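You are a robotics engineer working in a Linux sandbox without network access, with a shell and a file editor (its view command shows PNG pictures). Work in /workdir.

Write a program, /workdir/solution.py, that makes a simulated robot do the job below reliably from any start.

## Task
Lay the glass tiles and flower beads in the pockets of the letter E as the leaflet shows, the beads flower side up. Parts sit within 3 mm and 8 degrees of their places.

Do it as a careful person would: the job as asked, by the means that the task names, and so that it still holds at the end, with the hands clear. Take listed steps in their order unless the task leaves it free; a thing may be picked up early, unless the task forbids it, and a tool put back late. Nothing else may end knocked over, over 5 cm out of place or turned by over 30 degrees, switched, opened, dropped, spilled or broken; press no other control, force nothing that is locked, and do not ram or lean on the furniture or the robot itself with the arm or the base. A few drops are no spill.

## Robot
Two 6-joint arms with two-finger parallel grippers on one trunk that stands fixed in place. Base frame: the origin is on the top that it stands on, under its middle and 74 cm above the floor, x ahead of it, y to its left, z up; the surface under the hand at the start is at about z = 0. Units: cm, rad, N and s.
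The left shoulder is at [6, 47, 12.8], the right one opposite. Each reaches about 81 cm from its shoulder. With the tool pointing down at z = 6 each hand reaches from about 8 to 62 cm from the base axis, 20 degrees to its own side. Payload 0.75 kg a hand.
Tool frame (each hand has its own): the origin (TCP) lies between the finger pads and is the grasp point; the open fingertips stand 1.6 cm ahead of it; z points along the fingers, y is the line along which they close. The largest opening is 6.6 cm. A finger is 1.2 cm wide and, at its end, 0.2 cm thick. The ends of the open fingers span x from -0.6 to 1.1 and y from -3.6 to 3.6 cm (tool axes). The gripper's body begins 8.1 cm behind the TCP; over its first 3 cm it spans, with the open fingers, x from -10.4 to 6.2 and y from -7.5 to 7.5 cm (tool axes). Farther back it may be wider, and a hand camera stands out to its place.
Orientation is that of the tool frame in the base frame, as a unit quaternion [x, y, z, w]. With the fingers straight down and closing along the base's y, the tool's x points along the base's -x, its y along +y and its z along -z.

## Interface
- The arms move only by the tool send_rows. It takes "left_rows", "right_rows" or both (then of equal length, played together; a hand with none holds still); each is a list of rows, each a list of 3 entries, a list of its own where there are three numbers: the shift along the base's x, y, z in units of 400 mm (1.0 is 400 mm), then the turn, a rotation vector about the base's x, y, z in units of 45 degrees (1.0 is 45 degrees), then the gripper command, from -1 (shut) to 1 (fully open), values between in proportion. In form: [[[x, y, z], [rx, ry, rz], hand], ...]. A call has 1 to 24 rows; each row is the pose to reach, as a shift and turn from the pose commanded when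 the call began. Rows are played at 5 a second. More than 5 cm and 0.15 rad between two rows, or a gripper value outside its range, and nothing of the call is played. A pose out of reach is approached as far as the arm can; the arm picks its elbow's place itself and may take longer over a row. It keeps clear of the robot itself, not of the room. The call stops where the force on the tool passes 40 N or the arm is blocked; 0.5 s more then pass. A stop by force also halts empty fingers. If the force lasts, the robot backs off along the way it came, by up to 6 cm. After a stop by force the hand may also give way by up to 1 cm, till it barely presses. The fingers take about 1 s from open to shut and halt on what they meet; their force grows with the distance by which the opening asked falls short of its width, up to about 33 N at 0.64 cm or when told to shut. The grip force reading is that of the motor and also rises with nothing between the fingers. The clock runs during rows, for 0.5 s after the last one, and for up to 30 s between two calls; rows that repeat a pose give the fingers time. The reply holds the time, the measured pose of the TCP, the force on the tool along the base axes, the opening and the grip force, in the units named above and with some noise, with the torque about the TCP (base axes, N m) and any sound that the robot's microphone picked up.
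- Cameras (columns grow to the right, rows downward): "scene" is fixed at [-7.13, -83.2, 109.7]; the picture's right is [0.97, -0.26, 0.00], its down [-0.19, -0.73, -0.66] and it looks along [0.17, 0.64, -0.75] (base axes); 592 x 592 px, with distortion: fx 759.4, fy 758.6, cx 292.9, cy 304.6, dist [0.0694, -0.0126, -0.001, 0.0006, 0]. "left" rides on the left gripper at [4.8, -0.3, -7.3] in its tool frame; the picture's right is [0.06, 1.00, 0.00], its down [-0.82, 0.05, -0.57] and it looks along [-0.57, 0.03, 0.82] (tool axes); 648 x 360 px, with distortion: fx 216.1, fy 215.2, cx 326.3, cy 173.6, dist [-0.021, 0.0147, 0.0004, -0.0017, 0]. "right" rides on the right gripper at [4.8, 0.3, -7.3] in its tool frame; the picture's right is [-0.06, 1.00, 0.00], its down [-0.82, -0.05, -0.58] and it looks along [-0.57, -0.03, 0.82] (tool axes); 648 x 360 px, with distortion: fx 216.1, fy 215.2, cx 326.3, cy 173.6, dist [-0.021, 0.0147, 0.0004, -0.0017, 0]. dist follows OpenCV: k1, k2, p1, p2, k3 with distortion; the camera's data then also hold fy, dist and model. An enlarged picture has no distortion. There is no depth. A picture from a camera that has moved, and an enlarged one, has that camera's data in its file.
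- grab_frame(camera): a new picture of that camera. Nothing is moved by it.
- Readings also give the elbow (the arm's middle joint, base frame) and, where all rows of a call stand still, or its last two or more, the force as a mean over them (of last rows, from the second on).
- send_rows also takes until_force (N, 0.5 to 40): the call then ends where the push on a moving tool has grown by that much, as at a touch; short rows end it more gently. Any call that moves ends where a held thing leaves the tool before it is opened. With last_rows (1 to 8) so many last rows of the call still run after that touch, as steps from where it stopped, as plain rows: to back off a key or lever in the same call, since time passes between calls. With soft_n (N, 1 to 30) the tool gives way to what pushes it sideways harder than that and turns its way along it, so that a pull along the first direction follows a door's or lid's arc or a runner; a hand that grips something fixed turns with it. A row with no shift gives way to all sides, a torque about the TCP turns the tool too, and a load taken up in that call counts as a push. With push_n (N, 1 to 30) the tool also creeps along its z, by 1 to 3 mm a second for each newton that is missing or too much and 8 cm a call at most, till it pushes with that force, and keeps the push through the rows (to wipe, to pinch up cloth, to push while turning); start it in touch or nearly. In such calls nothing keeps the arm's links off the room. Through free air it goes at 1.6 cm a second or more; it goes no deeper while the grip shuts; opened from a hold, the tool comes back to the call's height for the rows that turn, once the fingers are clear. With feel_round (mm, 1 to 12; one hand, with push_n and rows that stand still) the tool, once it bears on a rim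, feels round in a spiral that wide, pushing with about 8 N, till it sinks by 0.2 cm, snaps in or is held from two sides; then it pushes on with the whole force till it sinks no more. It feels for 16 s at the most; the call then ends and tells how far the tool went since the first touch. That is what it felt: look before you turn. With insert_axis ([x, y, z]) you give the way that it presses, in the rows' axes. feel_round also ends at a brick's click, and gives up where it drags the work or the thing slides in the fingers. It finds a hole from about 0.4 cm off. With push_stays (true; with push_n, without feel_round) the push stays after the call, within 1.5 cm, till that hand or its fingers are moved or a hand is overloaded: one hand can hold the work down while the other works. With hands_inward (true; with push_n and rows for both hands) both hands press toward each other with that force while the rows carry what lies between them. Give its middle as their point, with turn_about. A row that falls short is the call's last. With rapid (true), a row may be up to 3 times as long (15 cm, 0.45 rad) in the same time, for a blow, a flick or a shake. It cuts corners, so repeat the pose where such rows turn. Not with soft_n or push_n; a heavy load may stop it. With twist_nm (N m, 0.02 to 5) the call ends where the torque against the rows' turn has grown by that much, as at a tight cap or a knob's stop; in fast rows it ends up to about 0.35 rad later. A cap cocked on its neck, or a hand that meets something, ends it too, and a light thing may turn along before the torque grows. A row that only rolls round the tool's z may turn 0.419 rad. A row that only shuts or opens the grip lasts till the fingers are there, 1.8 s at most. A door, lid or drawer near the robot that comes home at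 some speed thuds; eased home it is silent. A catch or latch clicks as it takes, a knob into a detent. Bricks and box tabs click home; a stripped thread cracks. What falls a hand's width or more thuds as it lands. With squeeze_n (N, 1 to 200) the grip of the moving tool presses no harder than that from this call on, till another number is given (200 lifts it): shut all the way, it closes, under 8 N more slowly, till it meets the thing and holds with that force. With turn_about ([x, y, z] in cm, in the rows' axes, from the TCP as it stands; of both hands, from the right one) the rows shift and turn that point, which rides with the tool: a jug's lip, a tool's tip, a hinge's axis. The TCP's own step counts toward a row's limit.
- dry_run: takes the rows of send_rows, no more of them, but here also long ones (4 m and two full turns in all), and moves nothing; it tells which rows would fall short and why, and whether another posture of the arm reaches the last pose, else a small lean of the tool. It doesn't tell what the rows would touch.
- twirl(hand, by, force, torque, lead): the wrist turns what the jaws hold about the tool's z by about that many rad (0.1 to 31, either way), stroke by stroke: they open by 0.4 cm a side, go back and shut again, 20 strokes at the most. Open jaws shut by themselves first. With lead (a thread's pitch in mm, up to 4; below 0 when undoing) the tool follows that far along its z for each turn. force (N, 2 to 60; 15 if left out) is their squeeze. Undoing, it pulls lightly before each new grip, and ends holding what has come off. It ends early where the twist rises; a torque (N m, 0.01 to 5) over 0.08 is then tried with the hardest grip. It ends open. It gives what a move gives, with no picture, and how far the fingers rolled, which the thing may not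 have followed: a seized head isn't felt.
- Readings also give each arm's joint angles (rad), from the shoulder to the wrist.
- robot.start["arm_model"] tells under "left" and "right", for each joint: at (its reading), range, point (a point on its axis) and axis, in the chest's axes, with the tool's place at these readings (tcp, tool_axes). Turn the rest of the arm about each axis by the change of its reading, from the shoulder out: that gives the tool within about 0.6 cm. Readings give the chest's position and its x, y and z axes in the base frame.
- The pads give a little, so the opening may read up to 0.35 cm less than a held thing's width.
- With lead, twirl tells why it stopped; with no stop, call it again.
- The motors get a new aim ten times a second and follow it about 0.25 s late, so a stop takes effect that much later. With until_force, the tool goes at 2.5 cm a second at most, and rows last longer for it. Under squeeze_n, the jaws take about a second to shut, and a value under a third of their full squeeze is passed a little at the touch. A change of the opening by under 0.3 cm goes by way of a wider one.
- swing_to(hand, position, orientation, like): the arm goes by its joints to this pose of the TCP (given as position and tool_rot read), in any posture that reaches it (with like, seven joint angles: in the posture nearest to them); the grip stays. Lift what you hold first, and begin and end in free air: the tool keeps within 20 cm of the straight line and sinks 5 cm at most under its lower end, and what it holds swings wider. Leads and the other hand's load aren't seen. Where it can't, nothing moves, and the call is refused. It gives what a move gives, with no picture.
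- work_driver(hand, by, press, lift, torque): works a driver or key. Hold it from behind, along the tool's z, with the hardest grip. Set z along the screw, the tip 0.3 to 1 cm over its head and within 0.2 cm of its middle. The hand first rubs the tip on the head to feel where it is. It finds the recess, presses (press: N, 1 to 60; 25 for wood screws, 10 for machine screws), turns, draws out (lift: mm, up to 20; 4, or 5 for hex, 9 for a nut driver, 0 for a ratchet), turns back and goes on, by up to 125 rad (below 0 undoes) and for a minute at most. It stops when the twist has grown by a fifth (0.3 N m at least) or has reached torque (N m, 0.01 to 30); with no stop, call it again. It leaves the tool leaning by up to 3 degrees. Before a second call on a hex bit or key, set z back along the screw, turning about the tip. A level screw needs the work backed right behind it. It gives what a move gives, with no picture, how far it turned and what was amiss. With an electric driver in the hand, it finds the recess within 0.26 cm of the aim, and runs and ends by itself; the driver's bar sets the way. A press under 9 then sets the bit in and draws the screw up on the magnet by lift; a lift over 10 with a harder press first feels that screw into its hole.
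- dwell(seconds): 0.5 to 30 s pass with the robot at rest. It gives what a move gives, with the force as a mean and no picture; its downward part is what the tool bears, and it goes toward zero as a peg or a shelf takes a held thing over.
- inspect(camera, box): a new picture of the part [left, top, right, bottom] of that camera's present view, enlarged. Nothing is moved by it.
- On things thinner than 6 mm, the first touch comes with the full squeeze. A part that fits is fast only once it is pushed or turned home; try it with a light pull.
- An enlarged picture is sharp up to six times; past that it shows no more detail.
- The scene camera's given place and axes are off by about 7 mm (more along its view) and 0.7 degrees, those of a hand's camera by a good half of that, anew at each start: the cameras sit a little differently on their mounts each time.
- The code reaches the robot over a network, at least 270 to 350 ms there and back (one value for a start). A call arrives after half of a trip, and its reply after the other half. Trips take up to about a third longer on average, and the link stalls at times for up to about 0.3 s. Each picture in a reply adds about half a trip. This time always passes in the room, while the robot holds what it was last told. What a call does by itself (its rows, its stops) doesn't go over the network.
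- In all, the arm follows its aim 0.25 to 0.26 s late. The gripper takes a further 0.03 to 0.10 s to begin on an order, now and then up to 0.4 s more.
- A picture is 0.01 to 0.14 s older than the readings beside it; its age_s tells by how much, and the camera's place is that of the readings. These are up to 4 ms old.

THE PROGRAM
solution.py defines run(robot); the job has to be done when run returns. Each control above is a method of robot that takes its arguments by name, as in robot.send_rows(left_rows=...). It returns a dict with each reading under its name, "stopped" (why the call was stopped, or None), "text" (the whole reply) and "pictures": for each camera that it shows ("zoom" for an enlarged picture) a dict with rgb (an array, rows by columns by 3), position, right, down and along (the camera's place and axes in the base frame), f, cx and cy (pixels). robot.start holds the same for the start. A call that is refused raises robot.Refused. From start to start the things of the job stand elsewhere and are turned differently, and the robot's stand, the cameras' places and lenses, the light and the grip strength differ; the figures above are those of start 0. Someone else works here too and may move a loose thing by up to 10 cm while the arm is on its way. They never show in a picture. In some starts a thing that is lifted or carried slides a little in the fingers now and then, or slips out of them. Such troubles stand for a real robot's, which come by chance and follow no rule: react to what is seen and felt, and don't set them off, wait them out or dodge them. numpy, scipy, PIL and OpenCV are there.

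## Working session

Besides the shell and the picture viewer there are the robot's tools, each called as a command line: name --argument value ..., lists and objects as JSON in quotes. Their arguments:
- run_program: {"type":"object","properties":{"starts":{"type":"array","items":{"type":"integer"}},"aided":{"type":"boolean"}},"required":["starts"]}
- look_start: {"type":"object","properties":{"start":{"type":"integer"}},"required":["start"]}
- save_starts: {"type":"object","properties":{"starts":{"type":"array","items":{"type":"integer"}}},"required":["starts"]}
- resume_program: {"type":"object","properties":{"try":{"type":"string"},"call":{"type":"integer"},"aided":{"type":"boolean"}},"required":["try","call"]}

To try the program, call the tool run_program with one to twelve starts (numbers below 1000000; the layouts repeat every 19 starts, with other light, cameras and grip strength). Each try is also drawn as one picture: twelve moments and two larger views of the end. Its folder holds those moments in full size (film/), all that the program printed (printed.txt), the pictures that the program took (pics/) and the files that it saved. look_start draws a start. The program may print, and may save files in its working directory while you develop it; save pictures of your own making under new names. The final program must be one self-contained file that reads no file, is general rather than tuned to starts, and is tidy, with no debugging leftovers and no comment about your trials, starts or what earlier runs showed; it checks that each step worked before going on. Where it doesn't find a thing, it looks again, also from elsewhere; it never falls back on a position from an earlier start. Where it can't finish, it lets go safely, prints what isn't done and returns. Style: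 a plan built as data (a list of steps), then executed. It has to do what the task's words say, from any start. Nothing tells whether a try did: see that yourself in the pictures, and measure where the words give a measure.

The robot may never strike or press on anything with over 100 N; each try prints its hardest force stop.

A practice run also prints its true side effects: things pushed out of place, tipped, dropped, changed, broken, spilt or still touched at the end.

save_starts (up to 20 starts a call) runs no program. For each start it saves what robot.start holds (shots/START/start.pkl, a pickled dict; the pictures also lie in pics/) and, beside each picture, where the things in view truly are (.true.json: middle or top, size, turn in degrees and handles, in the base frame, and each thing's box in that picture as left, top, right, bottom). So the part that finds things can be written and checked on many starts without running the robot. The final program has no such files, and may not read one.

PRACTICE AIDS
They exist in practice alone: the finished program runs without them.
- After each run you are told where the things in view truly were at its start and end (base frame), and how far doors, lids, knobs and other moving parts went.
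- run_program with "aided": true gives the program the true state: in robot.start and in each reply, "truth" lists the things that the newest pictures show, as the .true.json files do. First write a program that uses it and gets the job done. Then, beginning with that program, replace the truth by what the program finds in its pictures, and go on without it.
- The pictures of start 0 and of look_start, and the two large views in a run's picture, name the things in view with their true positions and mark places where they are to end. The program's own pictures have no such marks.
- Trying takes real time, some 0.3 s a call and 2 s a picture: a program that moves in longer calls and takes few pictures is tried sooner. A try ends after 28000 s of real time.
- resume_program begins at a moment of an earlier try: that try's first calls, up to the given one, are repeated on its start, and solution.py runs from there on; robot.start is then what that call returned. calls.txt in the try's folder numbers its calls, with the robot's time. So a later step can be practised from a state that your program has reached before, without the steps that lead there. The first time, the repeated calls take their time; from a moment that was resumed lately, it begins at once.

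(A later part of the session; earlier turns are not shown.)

View /workdir/pics/v1.png

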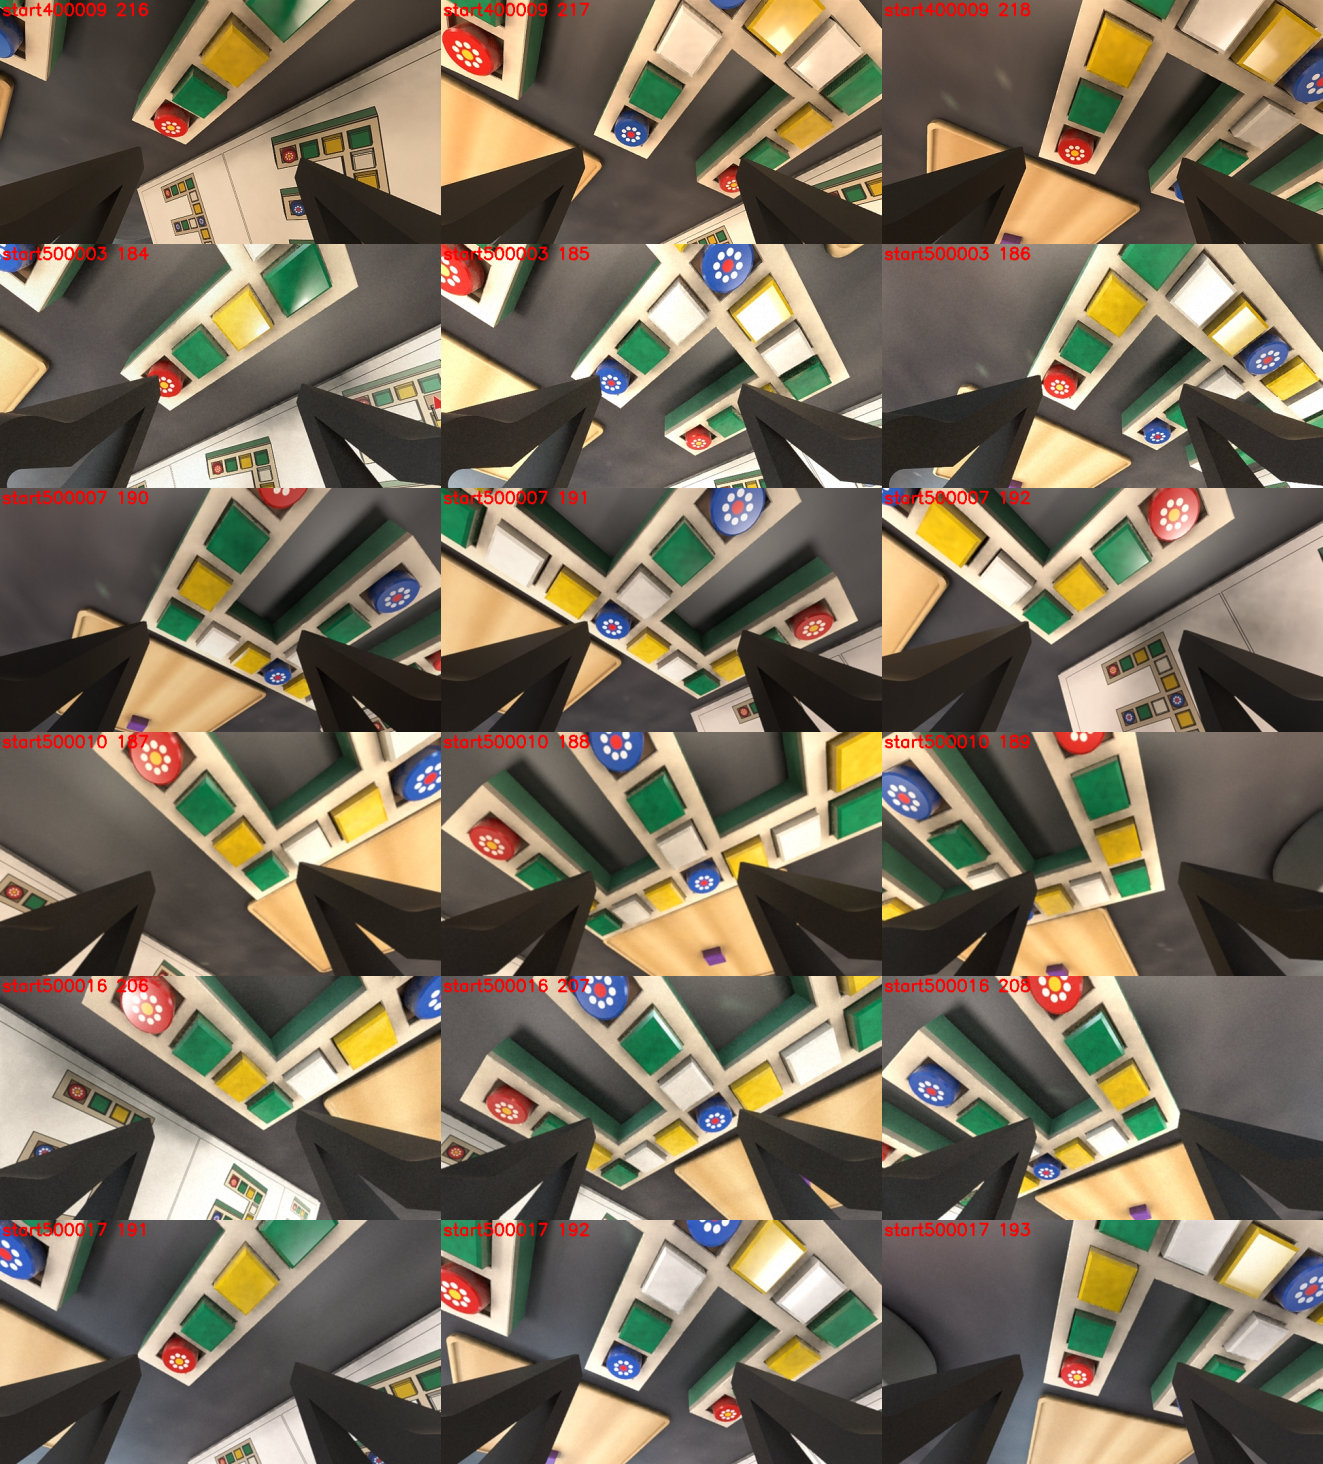

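View /workdir/pics/v.png

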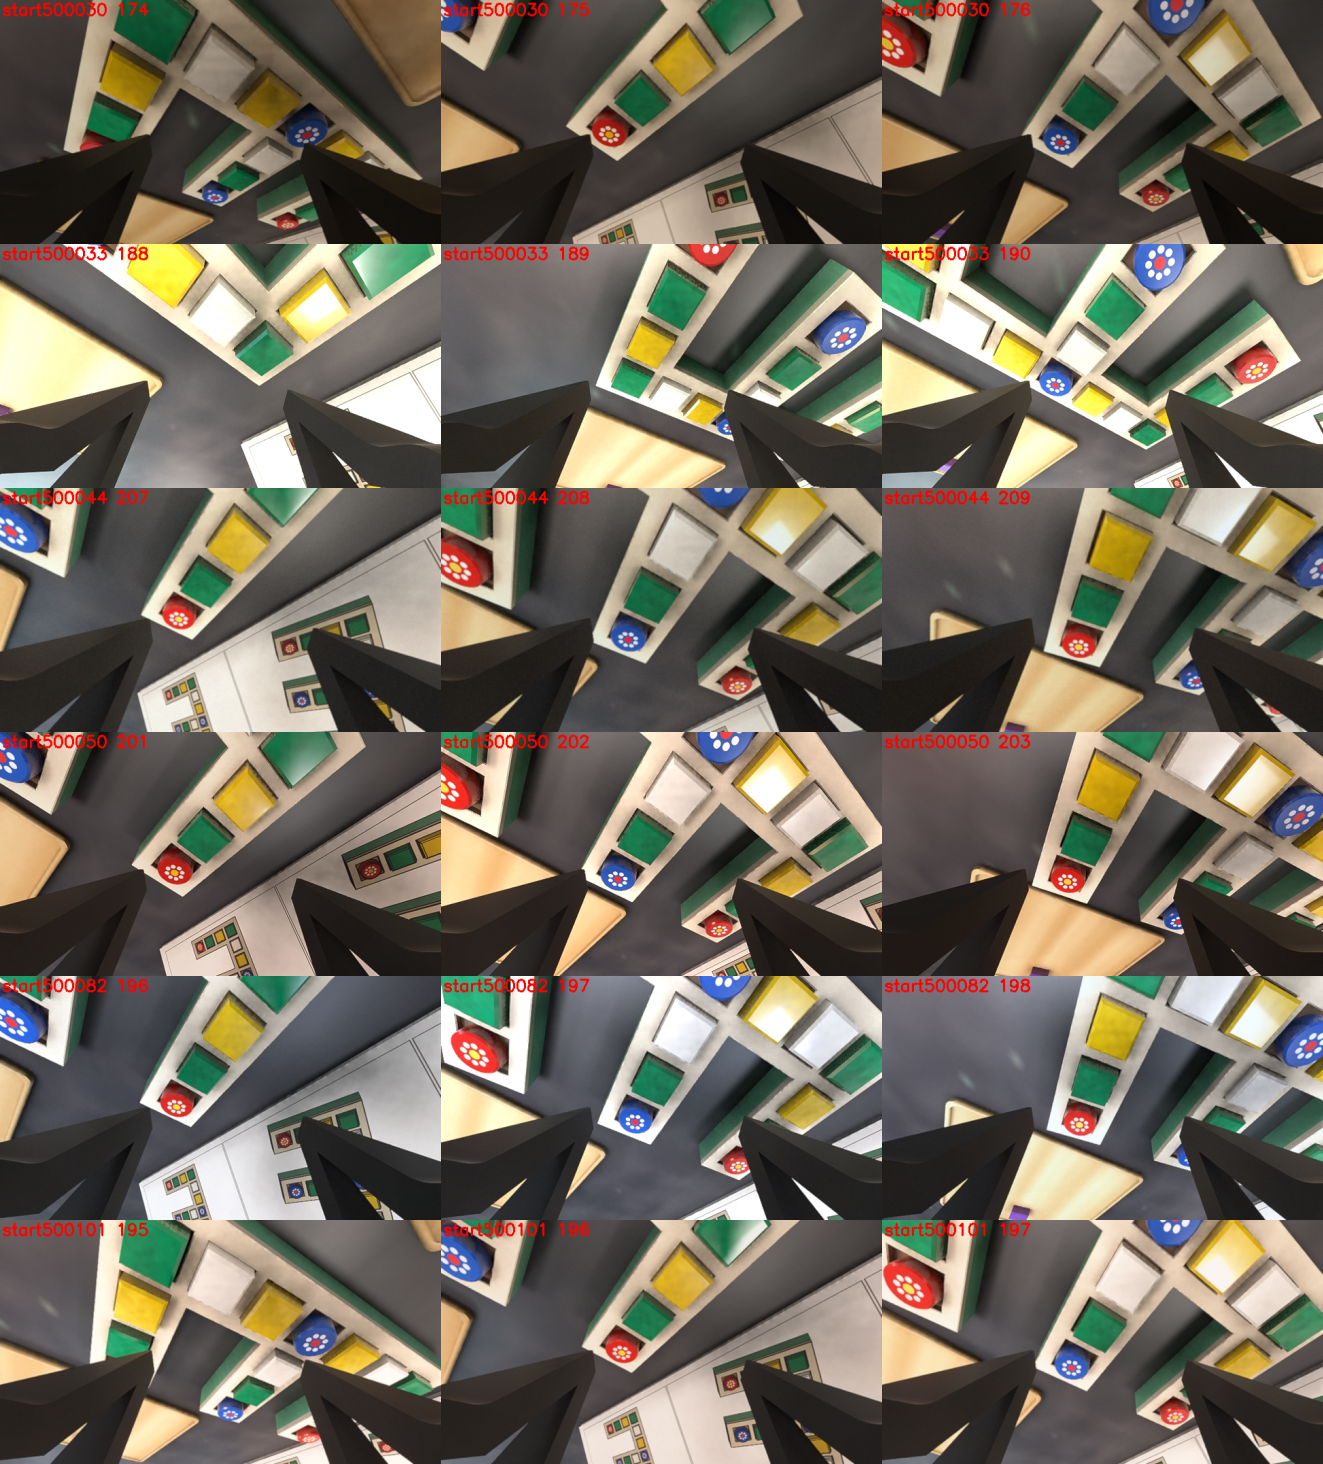

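```bash
cd /workdir && cat dev/p6_job.py
```

```text
# ------------------------------------------------------------------ the job

LEAFLET_STEPS = [('green', [(0, 0), (0, 2), (3, 2), (6, 0), (6, 2)]),
                 ('yellow', [(0, 1), (2, 0), (4, 0), (6, 1)]),
                 ('blue', [(3, 0), (3, 3)]), ('red', [(0, 3), (6, 3)]),
                 ('white', [(1, 0), (3, 1), (5, 0)])]
COLOURS = {pocket: colour for colour, pockets in LEAFLET_STEPS for pocket in pockets}
REST = np.array([25, 0, 24, 0, 0])
ASLANT = np.radians(22)


class Job:
    def __init__(self, robot):
        self.robot, self.table = robot, Table()
        self.arms = [Arm(robot, 'left'), Arm(robot, 'right')]
        self.scenes, self.scene_error = [], np.eye(4)
        self.empty_spots = []     # where a hand looked closely for a part in vain
        self.searches = 0         # how often the whole table has been searched in vain
        self.setbacks = 0         # how many troubles have been recovered from
        self.last_place = None    # where a part was that has been moved
        self.lost = None          # the colour of a part that has fallen or sits badly, and about where it is
        self.load = None          # the part that is held
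        self.reviewed = []        # the pockets that have passed the last check
        self.trouble = None       # what has gone wrong and still has to be recovered from
        DEV['job'] = self  # DEV

    # moving

    def travel(self, arm, tip, *onward):
        """Move to a pose by a free route, if there is one and the onward poses are in reach from there."""
        for chain in routes(arm, tip, self.table.obstacles())[:3]:
            if arm.can_follow(chain + list(onward)):
                arm.follow(chain)
                log('   went', arm.side, arm.polar(tip), len(chain), (tip - arm.tip())[:3, 3] * 10)  # DEV
                return True
        log('   no route', arm.side, arm.polar(tip))  # DEV
        return False

    def park(self, arm):
        rest = arm.from_polar(*REST)
        if norm((arm.tip() - rest)[:3, 3]) > 4 and not self.travel(arm, rest):
            log('NOTE swing')  # DEV
            arm.swing(rest)

    def go(self, arm, tip, *onward):
        self.park(self.arms[arm is self.arms[0]])
        return self.travel(arm, tip, *onward)

    def view(self, arms, target, height, turn=0.0, slant=0.0, box=WIDE_BOX):
        """Take a picture of a point from above or aslant, with whichever of these hands does it best."""
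        lack = self.table.obstacles()
        options = [(cost, arm, tip) for arm in arms for cost, tip in viewpoints(arm, target, height, turn, slant, lack)]
        for _, arm, tip in sorted(options, key=lambda option: option[0])[:8]:
            arm.opening = SHUT if arm.holding() else WIDEST
            if self.go(arm, tip):
                return arm.look(box)
        raise Trouble('no hand can look there')

    def scene(self):
        high, wide = self.robot.start['pictures']['scene']['rgb'].shape[:2]
        pic = Picture(self.robot.inspect(camera='scene', box=[0, 0, wide, high])['pictures']['zoom'])
        pic.pose = pic.pose @ self.scene_error
        keep(pic)  # DEV
        return pic

    # finding the letter and the leaflet

    def find_letter(self, pic, least):
        """Search a whole picture for the letter."""
        hidden = self.hand_mask(pic)
        fits = [fit_letter(pic, inv(pic.pose) @ guess, 1.0, hidden, self.table.filled)
                for guess in letter_guesses(pic, hidden)]
        fit = max(fits, key=lambda fit: fit.found * fit.share)
        log('find letter', fit.found, fit.share, deg(pic.grounded(fit.pose, LETTER_TOP)))  # DEV
        if fit.share < least or fit.found < 80:
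            return False
        self.table.letter = pic.grounded(fit.pose, LETTER_TOP)
        return True

    def hand_mask(self, pic):
        """The pixels that the fingers and what they hold cover."""
        held = [carry(self.load.seen, 1.05 * self.load.shape.corners)] if self.load and pic.fingers else []
        return pic.mask(pic.fingers + held, 3)

    def track_letter(self, pic, doubt):
        """The letter's pose in a hand's picture, or None if it is not where it was."""
        guess, hidden = inv(pic.pose) @ self.table.letter, self.hand_mask(pic)
        fit = (seek_letter if doubt > 1.5 else fit_letter)(pic, guess, doubt, hidden, self.table.filled)
        if fit.share < 0.8 and doubt < 1.5:
            fit = fit_letter(pic, guess, 1.5, hidden, self.table.filled)
        log('  letter', fit.found, fit.share, deg(inv(self.table.letter) @ pic.pose @ fit.pose))  # DEV
        if fit.share < 0.65 or fit.found < 25 or apart(pic.pose @ fit.pose, self.table.letter) > max(1.8, doubt - 2.2):
            return None
        self.table.letter = pic.grounded(fit.pose, LETTER_TOP)
        return fit.pose

    def sight_letter(self, pic, arm, doubt):
        """The letter's pose in a hand's picture. If it is gone, it is looked for from farther off."""
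        seen = self.track_letter(pic, doubt)
        if seen is not None:
            return seen
        for turn in (0, 1.0, -1.0):
            if self.find_letter(self.view([arm], self.table.letter[:3, 3], 20, turn), 0.7):
                raise Trouble('the letter had been moved')
            self.park(arm)
            if self.find_letter(self.scene(), 0.5):
                raise Trouble('the letter had been moved')
        raise Trouble('the letter is not to be seen')

    def overviews(self):
        """Pictures of the whole table: the scene camera's, then the hands' from high up."""
        yield self.scenes[-1]
        for arm in self.arms:
            for lean in (0, 0.4):
                arm.sweep([38, 0.9 * arm.sign, 30, 0, lean])
                yield arm.look(WIDE_BOX)
            arm.sweep(REST)

    def get_bearings(self):
        """Draw the arms back, and find the letter and the leaflet behind it."""
        self.scenes.append(self.scene())
        for arm in self.arms:
            arm.sweep(REST)
        self.scenes.append(self.scene())
        table = self.table
        for pic in self.overviews():
            if table.letter is None:
                self.find_letter(pic, 0.5)
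            if table.letter is not None and table.leaflet is None:
                fit = fit_leaflet(pic, inv(pic.pose) @ shift(*table.letter[:2, 3] + [18, 0]), 20, self.hand_mask(pic))
                log('leaflet', fit.found, fit.share, deg(level(pic.pose @ fit.pose, 0)))  # DEV
                if fit.found > 50 and fit.share > 0.4:
                    table.leaflet = level(pic.pose @ fit.pose, 0)
            if table.leaflet is not None:
                return
        raise Trouble('the letter or the leaflet is not to be seen')

    def calibrate(self, arm):
        """Learn from three views of the letter where the fingertips and the camera truly are."""
        arm.views, pics, askance = [], [], 0.4 * np.sin(2 * self.setbacks)
        for height, turn in ((11, 0), (9, -0.8), (7, 0.8)):
            pics.append(self.view([arm], self.table.letter[:3, 3], height, turn * arm.sign + askance))
            fingers = fit_fingers(pics, arm.tip_as_given, arm.width)
            log('  fingers', fingers.share, deg(inv(arm.tip_as_given) @ fingers.pose))  # DEV
            if fingers.share > 0.6:
                arm.tip_in_camera = fingers.pose
            arm.views.append((arm.tool(), self.sight_letter(arm.placed(pics[-1]), arm, 6)))
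            letter = fit_errors([arm], self.table.letter)
            if letter is None:
                raise Trouble('the views of the letter do not agree')
            self.table.letter = letter
        if fingers.share <= 0.6:
            raise Trouble('the fingertips are not to be seen')
        arm.letter = letter

    def match_hands(self):
        """Make the two arms agree on where the letter is. One that saw it before it was moved looks again."""
        for arm in self.arms:
            self.sight_letter(self.view([arm], self.table.letter[:3, 3], 9), arm, 6)
            log('  again', deg(inv(arm.letter) @ self.table.letter))  # DEV
            if apart(self.table.letter, arm.letter) > 0.5 or abs(yaw_of(inv(arm.letter) @ self.table.letter)) > 0.03:
                self.calibrate(arm)
        letter = fit_errors(self.arms, self.table.letter)
        self.table.letter = self.table.letter if letter is None else letter
        log('  letter at', deg(self.table.letter))  # DEV

    def measure_leaflet(self):
        """Correct the leaflet's place with a hand's camera, in a view where the fingers leave its sides free."""
        table = self.table
        for (height, turn), arm in product(((22, -1.0), (28, -0.4), (28, -1.5)), self.arms):
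            pic = self.view([arm], table.letter[:3, 3] + [6, 0, 0], height, turn * arm.sign, box=WHOLE_BOX)
            fit = fit_leaflet(pic, inv(pic.pose) @ table.leaflet, 15, self.hand_mask(pic))
            log('leaflet by hand', fit.found, fit.share, deg(inv(table.leaflet) @ pic.pose @ fit.pose))  # DEV
            if fit.found > 90 and fit.share > 0.65:
                table.leaflet = level(pic.pose @ fit.pose, 0)
                return
        raise Trouble('the edges of the leaflet are not to be seen')

    # finding the parts

    def take_stock(self):
        """Set the scene camera right by the letter, and list the parts that it shows."""
        for arm in self.arms:
            self.park(arm)
        pic = self.scene()
        expected = inv(pic.pose) @ self.table.letter
        fit = fit_letter(pic, expected, 8.0, self.hand_mask(pic))
        turn = np.cross(*(T[:3, 3] / norm(T[:3, 3]) for T in (fit.pose, expected)))
        log('scene letter', fit.found, fit.share, deg(inv(self.table.letter) @ pic.grounded(fit.pose, LETTER_TOP)))  # DEV
        if fit.share > 0.6 and fit.found > 80 and norm(turn) < 0.06:
            self.scene_error = twist(np.r_[0, 0, 0, turn])
        self.scenes[1:] = [pic]
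        for pic in self.scenes[::-1]:
            pic.pose = pic.pose @ self.scene_error
            self.note_parts(pic)
        log('stock', turn * 1000, len(self.table.loose))  # DEV

    def note_parts(self, pic, spared=None):
        """Bring the list of loose parts up to date with a picture. A spared part stays on it, seen or not."""
        table = self.table
        view = Overview(pic, 0.9, 0.25, table.covered(pic) | self.hand_mask(pic))
        spots = [(xy, colour) for xy, colour in view.spots()
                 if min(norm(xy - arm.shoulder[:2]) for arm in self.arms) < 72]
        for xy, colour in spots:
            part = min(table.loose, key=lambda part: part.distance(xy), default=None)
            if part is None or part.distance(xy) > 2.4:
                doubtful = colour == 'white' or not pic.fingers
                if not doubtful or all(norm(xy - empty) > 2.4 for empty in self.empty_spots):
                    table.loose.append(Part(colour, shift(*xy)))
                    log('  new part', colour, xy)  # DEV
            elif pic.fingers and view.shows(xy, 1.2) and (not part.measured or part.colour == 'white' != colour):
                part.pose, part.measured = shift(*xy), False
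                part.colour = part.colour if colour == 'white' else colour
        for part in table.loose[:]:
            unseen = part is not spared and all(part.distance(xy) > 2.4 for xy, _ in spots)
            if pic.fingers and not part.measured and unseen and view.shows(part.pose[:2, 3], 3.0):
                log('  unseen', part.colour, part.pose[:2, 3])  # DEV
                table.loose.remove(part)

    def strike_off(self, part):
        log('  gone', part.colour, part.pose[:2, 3])  # DEV
        self.table.loose.remove(part)
        self.empty_spots.append(part.pose[:2, 3])

    def listed(self, colour):
        return [part for part in self.table.loose if part.colour == colour]

    def lookouts(self):
        """Where a search looks, from what height and with what turn. After a search in vain, the views differ."""
        offset, askance = 6 * rot_z(2.4 * self.searches)[0] * bool(self.searches), 0.8 * np.sin(2 * self.searches)
        last_place, self.last_place = self.last_place, None
        yield from ((last_place, 16, turn) for turn in (0, 1.5, -1.5) if last_place is not None)
        yield from ((spot + offset, 22, askance) for spot in grid([22, 36, 6, 50], [12, 35, -12, -35], [0]))
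        for part in sorted(self.table.loose, key=lambda part: part.colour != 'white'):  # glare can bleach any colour
            if not part.measured:
                yield part.pose[:3, 3], 8, askance

    def search(self, colour):
        """Look over the table until a loose part of this colour turns up."""
        for number, (target, height, turn) in enumerate(self.lookouts()):
            log('NOTE search', colour, target)  # DEV
            try:
                self.note_parts(self.view(self.arms, target, height, turn))
            except Trouble:
                self.recover()
            if number % 4 == 0 and not self.listed(colour):
                self.note_parts(self.scene())
            if self.listed(colour):
                return
        self.searches += 1
        self.empty_spots, self.lost = [], (colour, self.table.letter[:3, 3])
        raise Trouble(f'no {colour} part is to be seen')

    def measure(self, pic, part, doubt):
        """Fit a loose part in a hand's picture. Tells whether it is there and of the colour that it seemed to have."""
        hidden, guess = pic.mask(pic.fingers, 2), inv(pic.pose) @ part.pose
        if part.measured:
            spans, shapes = (doubt, doubt, doubt / 2, 0.12), [part.shape]
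        else:
            spans, shapes, guess = (1.0, 1.0, 0, np.pi / 4), [TILE, BEAD], guess @ shift(z=0.2)
        fits = [(fit_part(pic, guess, shape, spans, hidden), shape) for shape in shapes]
        fit, shape = max(fits, key=lambda pair: pair[0].score)
        if not part.astray and part.pose[2, 3] < LETTER_TOP / 2:
            fit = fit_lying(pic, fit, shape, hidden)
        colour = part_colour(pic, fit.pose, shape, hidden)
        log('  part', part.colour, colour, np.array([(f.share, f.score) for f, _ in fits]).ravel(), deg(inv(part.pose) @ pic.pose @ fit.pose), 'at', (pic.pose @ fit.pose)[:3, 3], abs(petals(pic, fit.pose)))  # DEV
        log('  outlined', fit.share, outlined(pic, fit.pose, shape, hidden))  # DEV
        if fit.share + outlined(pic, fit.pose, shape, hidden) < 1.2 or not colour or shape is not shape_of(colour):
            self.last_place = part.pose[:3, 3]
            if part.astray or any(part.distance(spot) < 1.5 for spot in self.empty_spots):
                self.lost = part.colour, self.last_place
            self.strike_off(part)
            return False
        turn = np.angle(petals(pic, fit.pose)) / 8 if shape.round and not part.astray else 0
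        part.seen = fit.pose @ flat(0, 0, 0, turn)
        part.pose = pic.pose @ part.seen if part.astray else level(pic.pose @ part.seen)
        expected, part.colour, part.measured = part.colour, colour, True
< truncated lines 278-416 >
...0.3)
                miss = (arm.tip() - tip)[:3, 3]
                log('  grip miss', miss * 10)  # DEV
                if norm(miss[:2]) < 0.3 and -0.13 < miss[2] < leeway:
                    return
            log('NOTE second descent')  # DEV
        raise Trouble('the fingers do not get round the part')

    def lift(self, part, hold, ready):
        """Shut the fingers and lift the part. They square it to themselves, unless they catch it by its corners."""
        arm = hold.arm
        arm.grip(SHUT)
        too_wide = arm.width > 2 * PART_HALF + 0.05
        if too_wide and not hold.askew:
            arm.grip(ROOMY)
            raise Trouble('the fingers have caught more than the part')
        self.table.loose.remove(part)
        self.load, part.arm, part.ready, part.failures = part, arm, ready, 0
        x, _, z = carry(part.held, [0, 0, PART_HIGH / 2])
        skew = yaw_of(part.pose) - yaw_of(arm.tip()) if hold.askew and (too_wide or part.shape.round) else 0
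        part.seen = arm.tip_in_camera @ pose(rot_y(np.pi + part.lean), (x, 0, z)) @ flat(0, 0, -PART_HIGH / 2, skew)
        log('  shut', arm.width, deg(pose(rot_y(np.pi)) @ part.held))  # DEV
        arm.step(over(hold, arm.tip(), 2.5))
        self.check_load()

    def check_load(self):
        """Make sure that the part is still held, and see how it sits in the fingers."""
        part = self.load
        if not part.arm.holding():
            raise Trouble('the part is not in the fingers')
        pic = part.arm.look(CLOSE_BOX)
        fit = fit_held(pic, part.seen, part.shape, pic.mask(pic.fingers, 1))
        log('  held', part.arm.width, fit.share, fit.score, deg(inv(part.seen) @ fit.pose))  # DEV
        if fit.share > 0.55:
            part.seen = fit.pose
        elif not part.arm.still_holding():
            raise Trouble('the part has slipped out')
        if fit.share <= 0.55 or not part.held_well():
            part.ready = False
            log('NOTE poor hold')  # DEV
        log('  grip height', deg(pose(rot_y(np.pi)) @ part.held))  # DEV

    def carrying_look(self):
        """A wide picture from the carrying hand. If the part has slid in the fingers, it is measured afresh."""
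        part, arm = self.load, self.load.arm
        pic = arm.look(WIDE_BOX)
        fit = fit_edges(pic, part.seen, part.shape.sunk.details, (0.2, 0.1, 0.005, 0.005, 0.005, 0.03), (3, 2, 2), 0.02,
                        hidden=pic.mask(pic.fingers, 1))
        log('  still', arm.width, fit.share, fit.score, deg(inv(part.seen) @ fit.pose))  # DEV
        if not arm.holding() or fit.share < 0.65 or norm((fit.pose - part.seen)[:3, 3]) > 0.05:
            self.check_load()
        return pic

    def bringing(self, place, height, turn=True):
        """The tip pose that brings the held part to a height over a place."""
        held = self.load.held
        axes = place if turn else self.load.arm.tip() @ held
        return pose(axes[:3, :3], place[:3, 3] + [0, 0, height]) @ inv(held)

    def sight_pocket(self, pocket, doubt):
        """The pose of a pocket's seat as the carrying hand sees it, and the held part's pose in that seat's frame."""
        part, arm = self.load, self.load.arm
        pic = self.carrying_look()
        letter = self.sight_letter(pic, arm, doubt)
        seat = turned_like(pic.pose @ letter @ seat_in_letter(pocket), yaw_of(pic.pose @ part.seen), part.shape.period)
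        log('  MISS', deg(inv(seat) @ pic.pose @ part.seen), arm.reading[arm.side + '_ft_force'])  # DEV
        return seat, untwist(inv(seat) @ pic.pose @ part.seen)

    def insert(self, pocket):
        """Carry the held part over its pocket, line it up by sight, set it in and let go."""
        part, arm, lack = self.load, self.load.arm, self.table.obstacles(letter=False)
        options = puts(part, self.table.seat(pocket), lack)[:4]
        put = next((put for put in options if self.go(arm, shift(z=2.2) @ put.tip)), None)
        lean, lowered, bias = part.lean, 0, np.zeros(2)
        if put: log('drop', pocket, arm.polar(put.tip), put.cost, put.opening)  # DEV
        for attempt in range(20 if put else 0):
            seat, miss = self.sight_pocket(pocket, 0.5 if attempt else 4)
            height, askew = miss[2], norm(miss[3:] * [1, 1, 1 if part.shape.round else 2])
            if not part.ready:
                return
            if lowered and height + 1.5 * PART_HALF * norm(miss[3:5]) < 0.32 and np.abs(miss[:2]).max() < 0.21:
                if height > 0.1:
                    arm.step(self.bringing(seat, -0.03, turn=False), touching=True)
                self.release(put.opening)
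                self.table.filled.append(pocket)
                if not self.verdicts(arm.look(WIDE_BOX), [pocket])[pocket]:
                    self.confirm(pocket)
                return
            if abs(part.lean - lean) > 0.1:
                raise Trouble('the part has swung in the fingers')
            if lowered and height < POCKET_DEPTH + 0.12:      # it rests on the rim: aim off the other way
                bias = np.clip(0.7 * bias - 0.5 * miss[:2], -0.09, 0.09)
                log('  bias', bias * 10)  # DEV
            seat, off = seat @ shift(*bias), np.abs(miss[:2] - bias).max()
            aligned = off < (0.105 if attempt < 8 else 0.14) and askew < 0.05 and height < 1.1
            lowered = lowered + 1 if aligned and lowered < 2 else 0
            if lowered:
                arm.step(self.bringing(seat, 0.22 - 0.12 * lowered, turn=False), touching=True)
            elif askew > 0.05 or off > 0.45 or height > 2:
                arm.step(self.bringing(seat, 1.45), turn=True)
            else:
                arm.step(self.bringing(seat, 0.75, turn=False))
        part.ready = False
        raise Trouble('the part does not go into its pocket')

    def release(self, opening):
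        arm, self.load = self.load.arm, None
        arm.grip(opening)
        arm.step(shift(z=2.4) @ arm.tip())

    def grounds(self, arm, middle):
        """Maps of the table round a point: from the scene camera, then from this hand's."""
        for turn in (None, 0, 1.5, -1.5):
            pic = self.scenes[-1] if turn is None else self.view([arm], middle, 18, turn)
            log('NOTE ground' if pic.fingers else '  ground')  # DEV
            yield Overview(pic, 0, 0.25, self.table.covered(pic) | self.hand_mask(pic))

    def free_places(self, drops, tilt, lack):
        """Spots on the bare table for the held part, each with the way to put it there. The handiest come first."""
        part, arm, table, options = self.load, self.load.arm, self.table, {}
        middle = np.mean([arm.shoulder] + [drop.arm.shoulder for drop in drops[:1]], 0) * [0, 0.45, 0] + [18, 0, 0]
        spots = [spot for spot in grid(np.arange(10, 45, 3.0), np.arange(-36, 37, 3.0), [0])
                 if lack(pointing(spot + [0, 0, GRIP_HEIGHT], 0), WIDEST) < 0.1 and table.room(spot) > 5.5]
        spots.sort(key=lambda spot: norm(spot - middle))
        for ground in self.grounds(arm, middle):
            ways = ((spot, put) for spot in spots if ground.plain(spot[:2])
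                    for put in puts(part, flat(*spot, yaw_of(table.letter)), lack, tilt)[:1])
            for spot, put in islice(ways, 24):
                picks = holds(self.arms, flat(*spot, yaw_of(table.letter)), part.shape.period, lack)
                options[tuple(spot)] = put.cost + (effort(picks, drops) if drops else 0), spot, put
            if any(cost < RELAY_COST for cost, _, _ in options.values()):
                break
        log('  places', sorted(cost for cost, _, _ in options.values())[:1], len(options))  # DEV
        return [(spot, put) for _, spot, put in sorted(options.values(), key=lambda option: option[0])]

    def set_down(self, pocket=None):
        """Lay the held part on the table, from where it goes well into its pocket; failing that, where it came from."""
        part, arm, table, lack = self.load, self.load.arm, self.table, self.table.obstacles()
        lean, tilt = part.lean, part.lean - np.clip(part.lean, *LEAN_RANGE)
        drops = self.drops(pocket) if pocket else []
        options = [(spot, put, 4.5) for spot, put in self.free_places(drops, tilt, lack)[:8]]
        options += [(part.pose[:3, 3], put, 2.8) for put in puts(part, level(part.pose), lack, tilt)[:2]]
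        for spot, put, room in options:
            log('set down', spot, arm.polar(put.tip), tilt)  # DEV
            place = put.tip @ part.held
            above = [shift(z=6) @ put.tip @ shift(x=back) for back in (3, 0)]
            if not any(np.isfinite(arm.strain(tip)) and self.go(arm, tip) for tip in above):
                continue
            self.note_parts(self.carrying_look())
            if abs(part.lean - lean) > 0.1:
                raise Trouble('the part has swung in the fingers')
            if table.room(spot) > room and self.go(arm, self.bringing(place, 1.5)):
                arm.step(self.bringing(place, 0.7), turn=True)
                for height in (0, -0.2):
                    arm.step(self.bringing(place, height, turn=False), touching=True)
                log('  put', (arm.tip() @ part.held)[:3, 3])  # DEV
                table.loose.append(Part(part.colour, level(arm.tip() @ part.held, 0)))
                return self.release(ROOMY)
        raise Trouble('there is no room to lay the part down')

    # checking

    def verdicts(self, pic, pockets):
        """For each of these pockets, whether a picture shows it well filled. None if it does not tell."""
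        letter = self.track_letter(pic, 0.5)
        return {pocket: None if letter is None else judge_seat(pic, letter @ seat_in_letter(pocket), COLOURS[pocket])
                for pocket in pockets}

    def confirm(self, pocket):
        """Look at a filled pocket from several sides. If the part sits badly, the pocket counts as empty again."""
        verdicts = []
        for turn in (0, 1.2, -1.2, 2.2):
            log('NOTE unconfirmed', pocket)  # DEV
            top = carry(self.table.seat(pocket), [0, 0, PART_HIGH])
            verdicts.append(self.verdicts(self.view(self.arms, top, 5.5, turn, ASLANT), [pocket])[pocket])
            if verdicts[-1]:
                return
        if verdicts.count(False) > 1:
            self.table.filled.remove(pocket)
            self.lost = COLOURS[pocket], self.table.seat(pocket)[:3, 3]
            raise Trouble('the part does not sit in its pocket')

    # the steps

    def fill(self, pocket):
        """Get the right part into a pocket, by way of the table if one hand cannot do it alone."""
        for _ in range(10):
            if pocket in self.table.filled:
                return
            if not self.load:
                self.fetch(pocket)
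            elif self.load.ready and self.load.colour == COLOURS[pocket]:
                self.insert(pocket)
            else:
                self.set_down(pocket)
        raise Trouble('the pocket is still empty')

    def review(self):
        """Look over all the pockets once more."""
        table = self.table
        for row in (0, 3, 6):
            pic = self.view(self.arms, carry(table.letter, pocket_at((row, 1.5))), 7, slant=ASLANT / 2)
            verdicts = self.verdicts(pic, [pocket for pocket in table.filled if pocket not in self.reviewed])
            self.reviewed += [pocket for pocket in verdicts if verdicts[pocket]]

    def put_right(self, pocket):
        """Take a closer look at a pocket that did not pass the review, and fill it if need be."""
        if pocket in self.table.filled and pocket not in self.reviewed:
            self.confirm(pocket)
        self.fill(pocket)

    def empty_hands(self):
        if self.load:
            self.set_down()

    def recover(self):
        """After a trouble: note a lost part, lift the hands clear, and draw back an arm that stands awkwardly."""
        self.trouble, self.setbacks = None, self.setbacks + 1
        if self.load and not self.load.arm.still_holding():
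            self.lost, self.load = (self.load.colour, self.load.arm.tip()[:3, 3]), None
        for arm, straight_up in product(self.arms, (True, False)):
            tip, rise = arm.tip(), CRUISE - arm.tip()[2, 3]
            if rise > (0.5 if straight_up else 1.2):
                with suppress(Trouble, self.robot.Refused):
                    arm.step(shift(z=rise) @ tip if straight_up else tip @ shift(z=-rise))
        for arm in self.arms:
            if np.isinf(arm.strain(arm.tip())):
                with suppress(Trouble, self.robot.Refused):
                    self.park(arm)


# ------------------------------------------------------------------ the plan

Step = namedtuple('Step', 'stage name action args')


def make_plan(job):
    """The steps in their order. If the preparing fails or the work keeps failing, only the ending is left."""
    return ([Step('prepare', 'find the letter and the leaflet', job.get_bearings, ())]
            + [Step('prepare', f'calibrate the {arm.side} hand', job.calibrate, (arm,)) for arm in job.arms]
            + [Step('prepare', 'match the two hands', job.match_hands, ()),
               Step('work', 'measure the leaflet', job.measure_leaflet, ()),
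               Step('work', 'list the parts', job.take_stock, ())]
            + [Step('work', f'lay {describe(pocket)}', job.fill, (pocket,)) for pocket in COLOURS]
            + [Step('work', 'review the pockets', job.review, ())]
            + [Step('work', f'put right {describe(pocket)}', job.put_right, (pocket,)) for pocket in COLOURS]
            + [Step('end', 'empty the hands', job.empty_hands, ())]
            + [Step('end', f'draw the {arm.side} hand back', job.park, (arm,)) for arm in job.arms])


def describe(pocket):
    kind = 'bead' if COLOURS[pocket] in BEADS else 'tile'
    return f'the {COLOURS[pocket]} {kind} of row {pocket[0] + 1}, column {pocket[1] + 1}'


def carry_out(job, step):
    """Take a step, afresh after each trouble. Tells whether it has succeeded."""
    for _ in range(6):
        try:
            if job.trouble:
                job.recover()
            step.action(*step.args)
            return True
        except Exception as trouble:
            log('TROUBLE', trouble, '' if isinstance(trouble, Trouble) else 'Traceback ' + traceback.format_exc())  # DEV
            job.trouble = trouble
    print(f'Could not {step.name}: {job.trouble}.')
    return False


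def run(robot):
    job, prepared, failures_in_a_row = Job(robot), True, 0
    for step in make_plan(job):
        if (prepared and failures_in_a_row < 4) or step.stage == 'end':
            log('=====', step.name)  # DEV
            succeeded = carry_out(job, step)
            prepared = prepared and (succeeded or step.stage != 'prepare')
            failures_in_a_row = 0 if succeeded else failures_in_a_row + 1
    for pocket in COLOURS:
        if pocket not in job.table.filled:
            print(f'Not done: {describe(pocket)} does not sit in its pocket.')
```

```bash
cd /workdir && grep -n "" runs/042_start400009/log.txt | awk -F: '{print}' | cut -c1-200 | sed -n 1,400p | grep -n -i "trouble\|does not\|swing\|plan\|step" | head -40
```

```text
77:77:  93.6 p13    step [-0.7  -1.03 -1.63] turn 
78:78:  94.9 p13    step [ 0.4  -0.95  0.77]  
84:84:  98.6 p14    step [-0.49  3.33 -0.2 ]  
92:92: 105.3 p16    step [ 2.33  1.11 -4.65] turn 
96:96: 107.4 p17    step [ 3.6  -0.84  2.82]  
100:100: 109.3 p18    step [ 0.96 -0.38  2.49]  
104:104: 111.2 p19    step [ 0.07 -0.04 -4.16]  touch
109:109: 113.0 p20    step [-0.28 -0.03 -5.54]  touch
114:114: 114.9 p21    step [ 0.51 -0.75  0.15]  
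118:118: 116.8 p22    step [-0.16  0.15 -7.8 ]  touch
122:122: 118.6 p23    step [ 0.45 -0.37 -0.15]  touch
127:127: 122.1 p24    step [-1.42  2.3  -4.53]  
140:140: 137.9 p27    step [2.23 0.67 2.17] turn 
141:141: 139.2 p27    step [ 1.51  0.8  -0.22]  
147:147: 142.8 p28    step [-2.34  0.33 -1.69]  
160:160: 155.0 p31    step [-1.1   2.73  2.78] turn 
161:161: 156.4 p31    step [-0.75  0.96  1.37]  touch
162:162: 157.7 p31    step [-0.67  0.21 -0.58]  touch
165:165: 160.7 p31    step [ 0.78 -2.27 -1.72]  
176:176: 180.9 p33    step [-1.16 -0.67 -1.43] turn 
177:177: 182.2 p33    step [-0.24  0.34  0.34]  
183:183: 185.8 p34    step [-0.68  4.31 -6.14]  
196:196: 197.4 p37    step [ 0.58 -2.6   1.95] turn 
197:197: 198.7 p37    step [ 0.77 -2.51  2.29]  touch
198:198: 200.1 p37    step [ 0.42 -0.77  0.58]  touch
201:201: 203.1 p37    step [ 0.42 -0.16  3.22]  
210:210: 213.7 p39    step [ 0.66  1.27 -0.4 ] turn 
211:211: 215.0 p39    step [0.87 0.47 1.02]  
212:212: 216.3 p39    step [-0.04 -1.4   1.34]  
218:218: 220.0 p40    step [-1.51  0.71  0.17]  
221:221: 220.0 p41 TROUBLE the part does not go into its pocket 
222:222: 223.5 p41    step [-1.31  1.79 -0.51]  
229:229: 232.1 p42    step [ 0.82  0.98 -1.4 ] turn 
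230:230: 233.4 p42    step [0.32 0.48 0.03]  touch
231:231: 234.7 p42    step [ 0.28  1.98 -1.67]  touch
234:234: 238.3 p42    step [-1.22  0.15 -0.28]  
243:243: 246.9 p44    step [0.1  0.91 0.1 ] turn 
244:244: 248.2 p44    step [ 1.06  1.87 -0.05]  
245:245: 249.6 p44    step [ 0.39 -0.65  0.55]  
251:251: 253.0 p45    step [-3.35  0.68  0.  ]  
```

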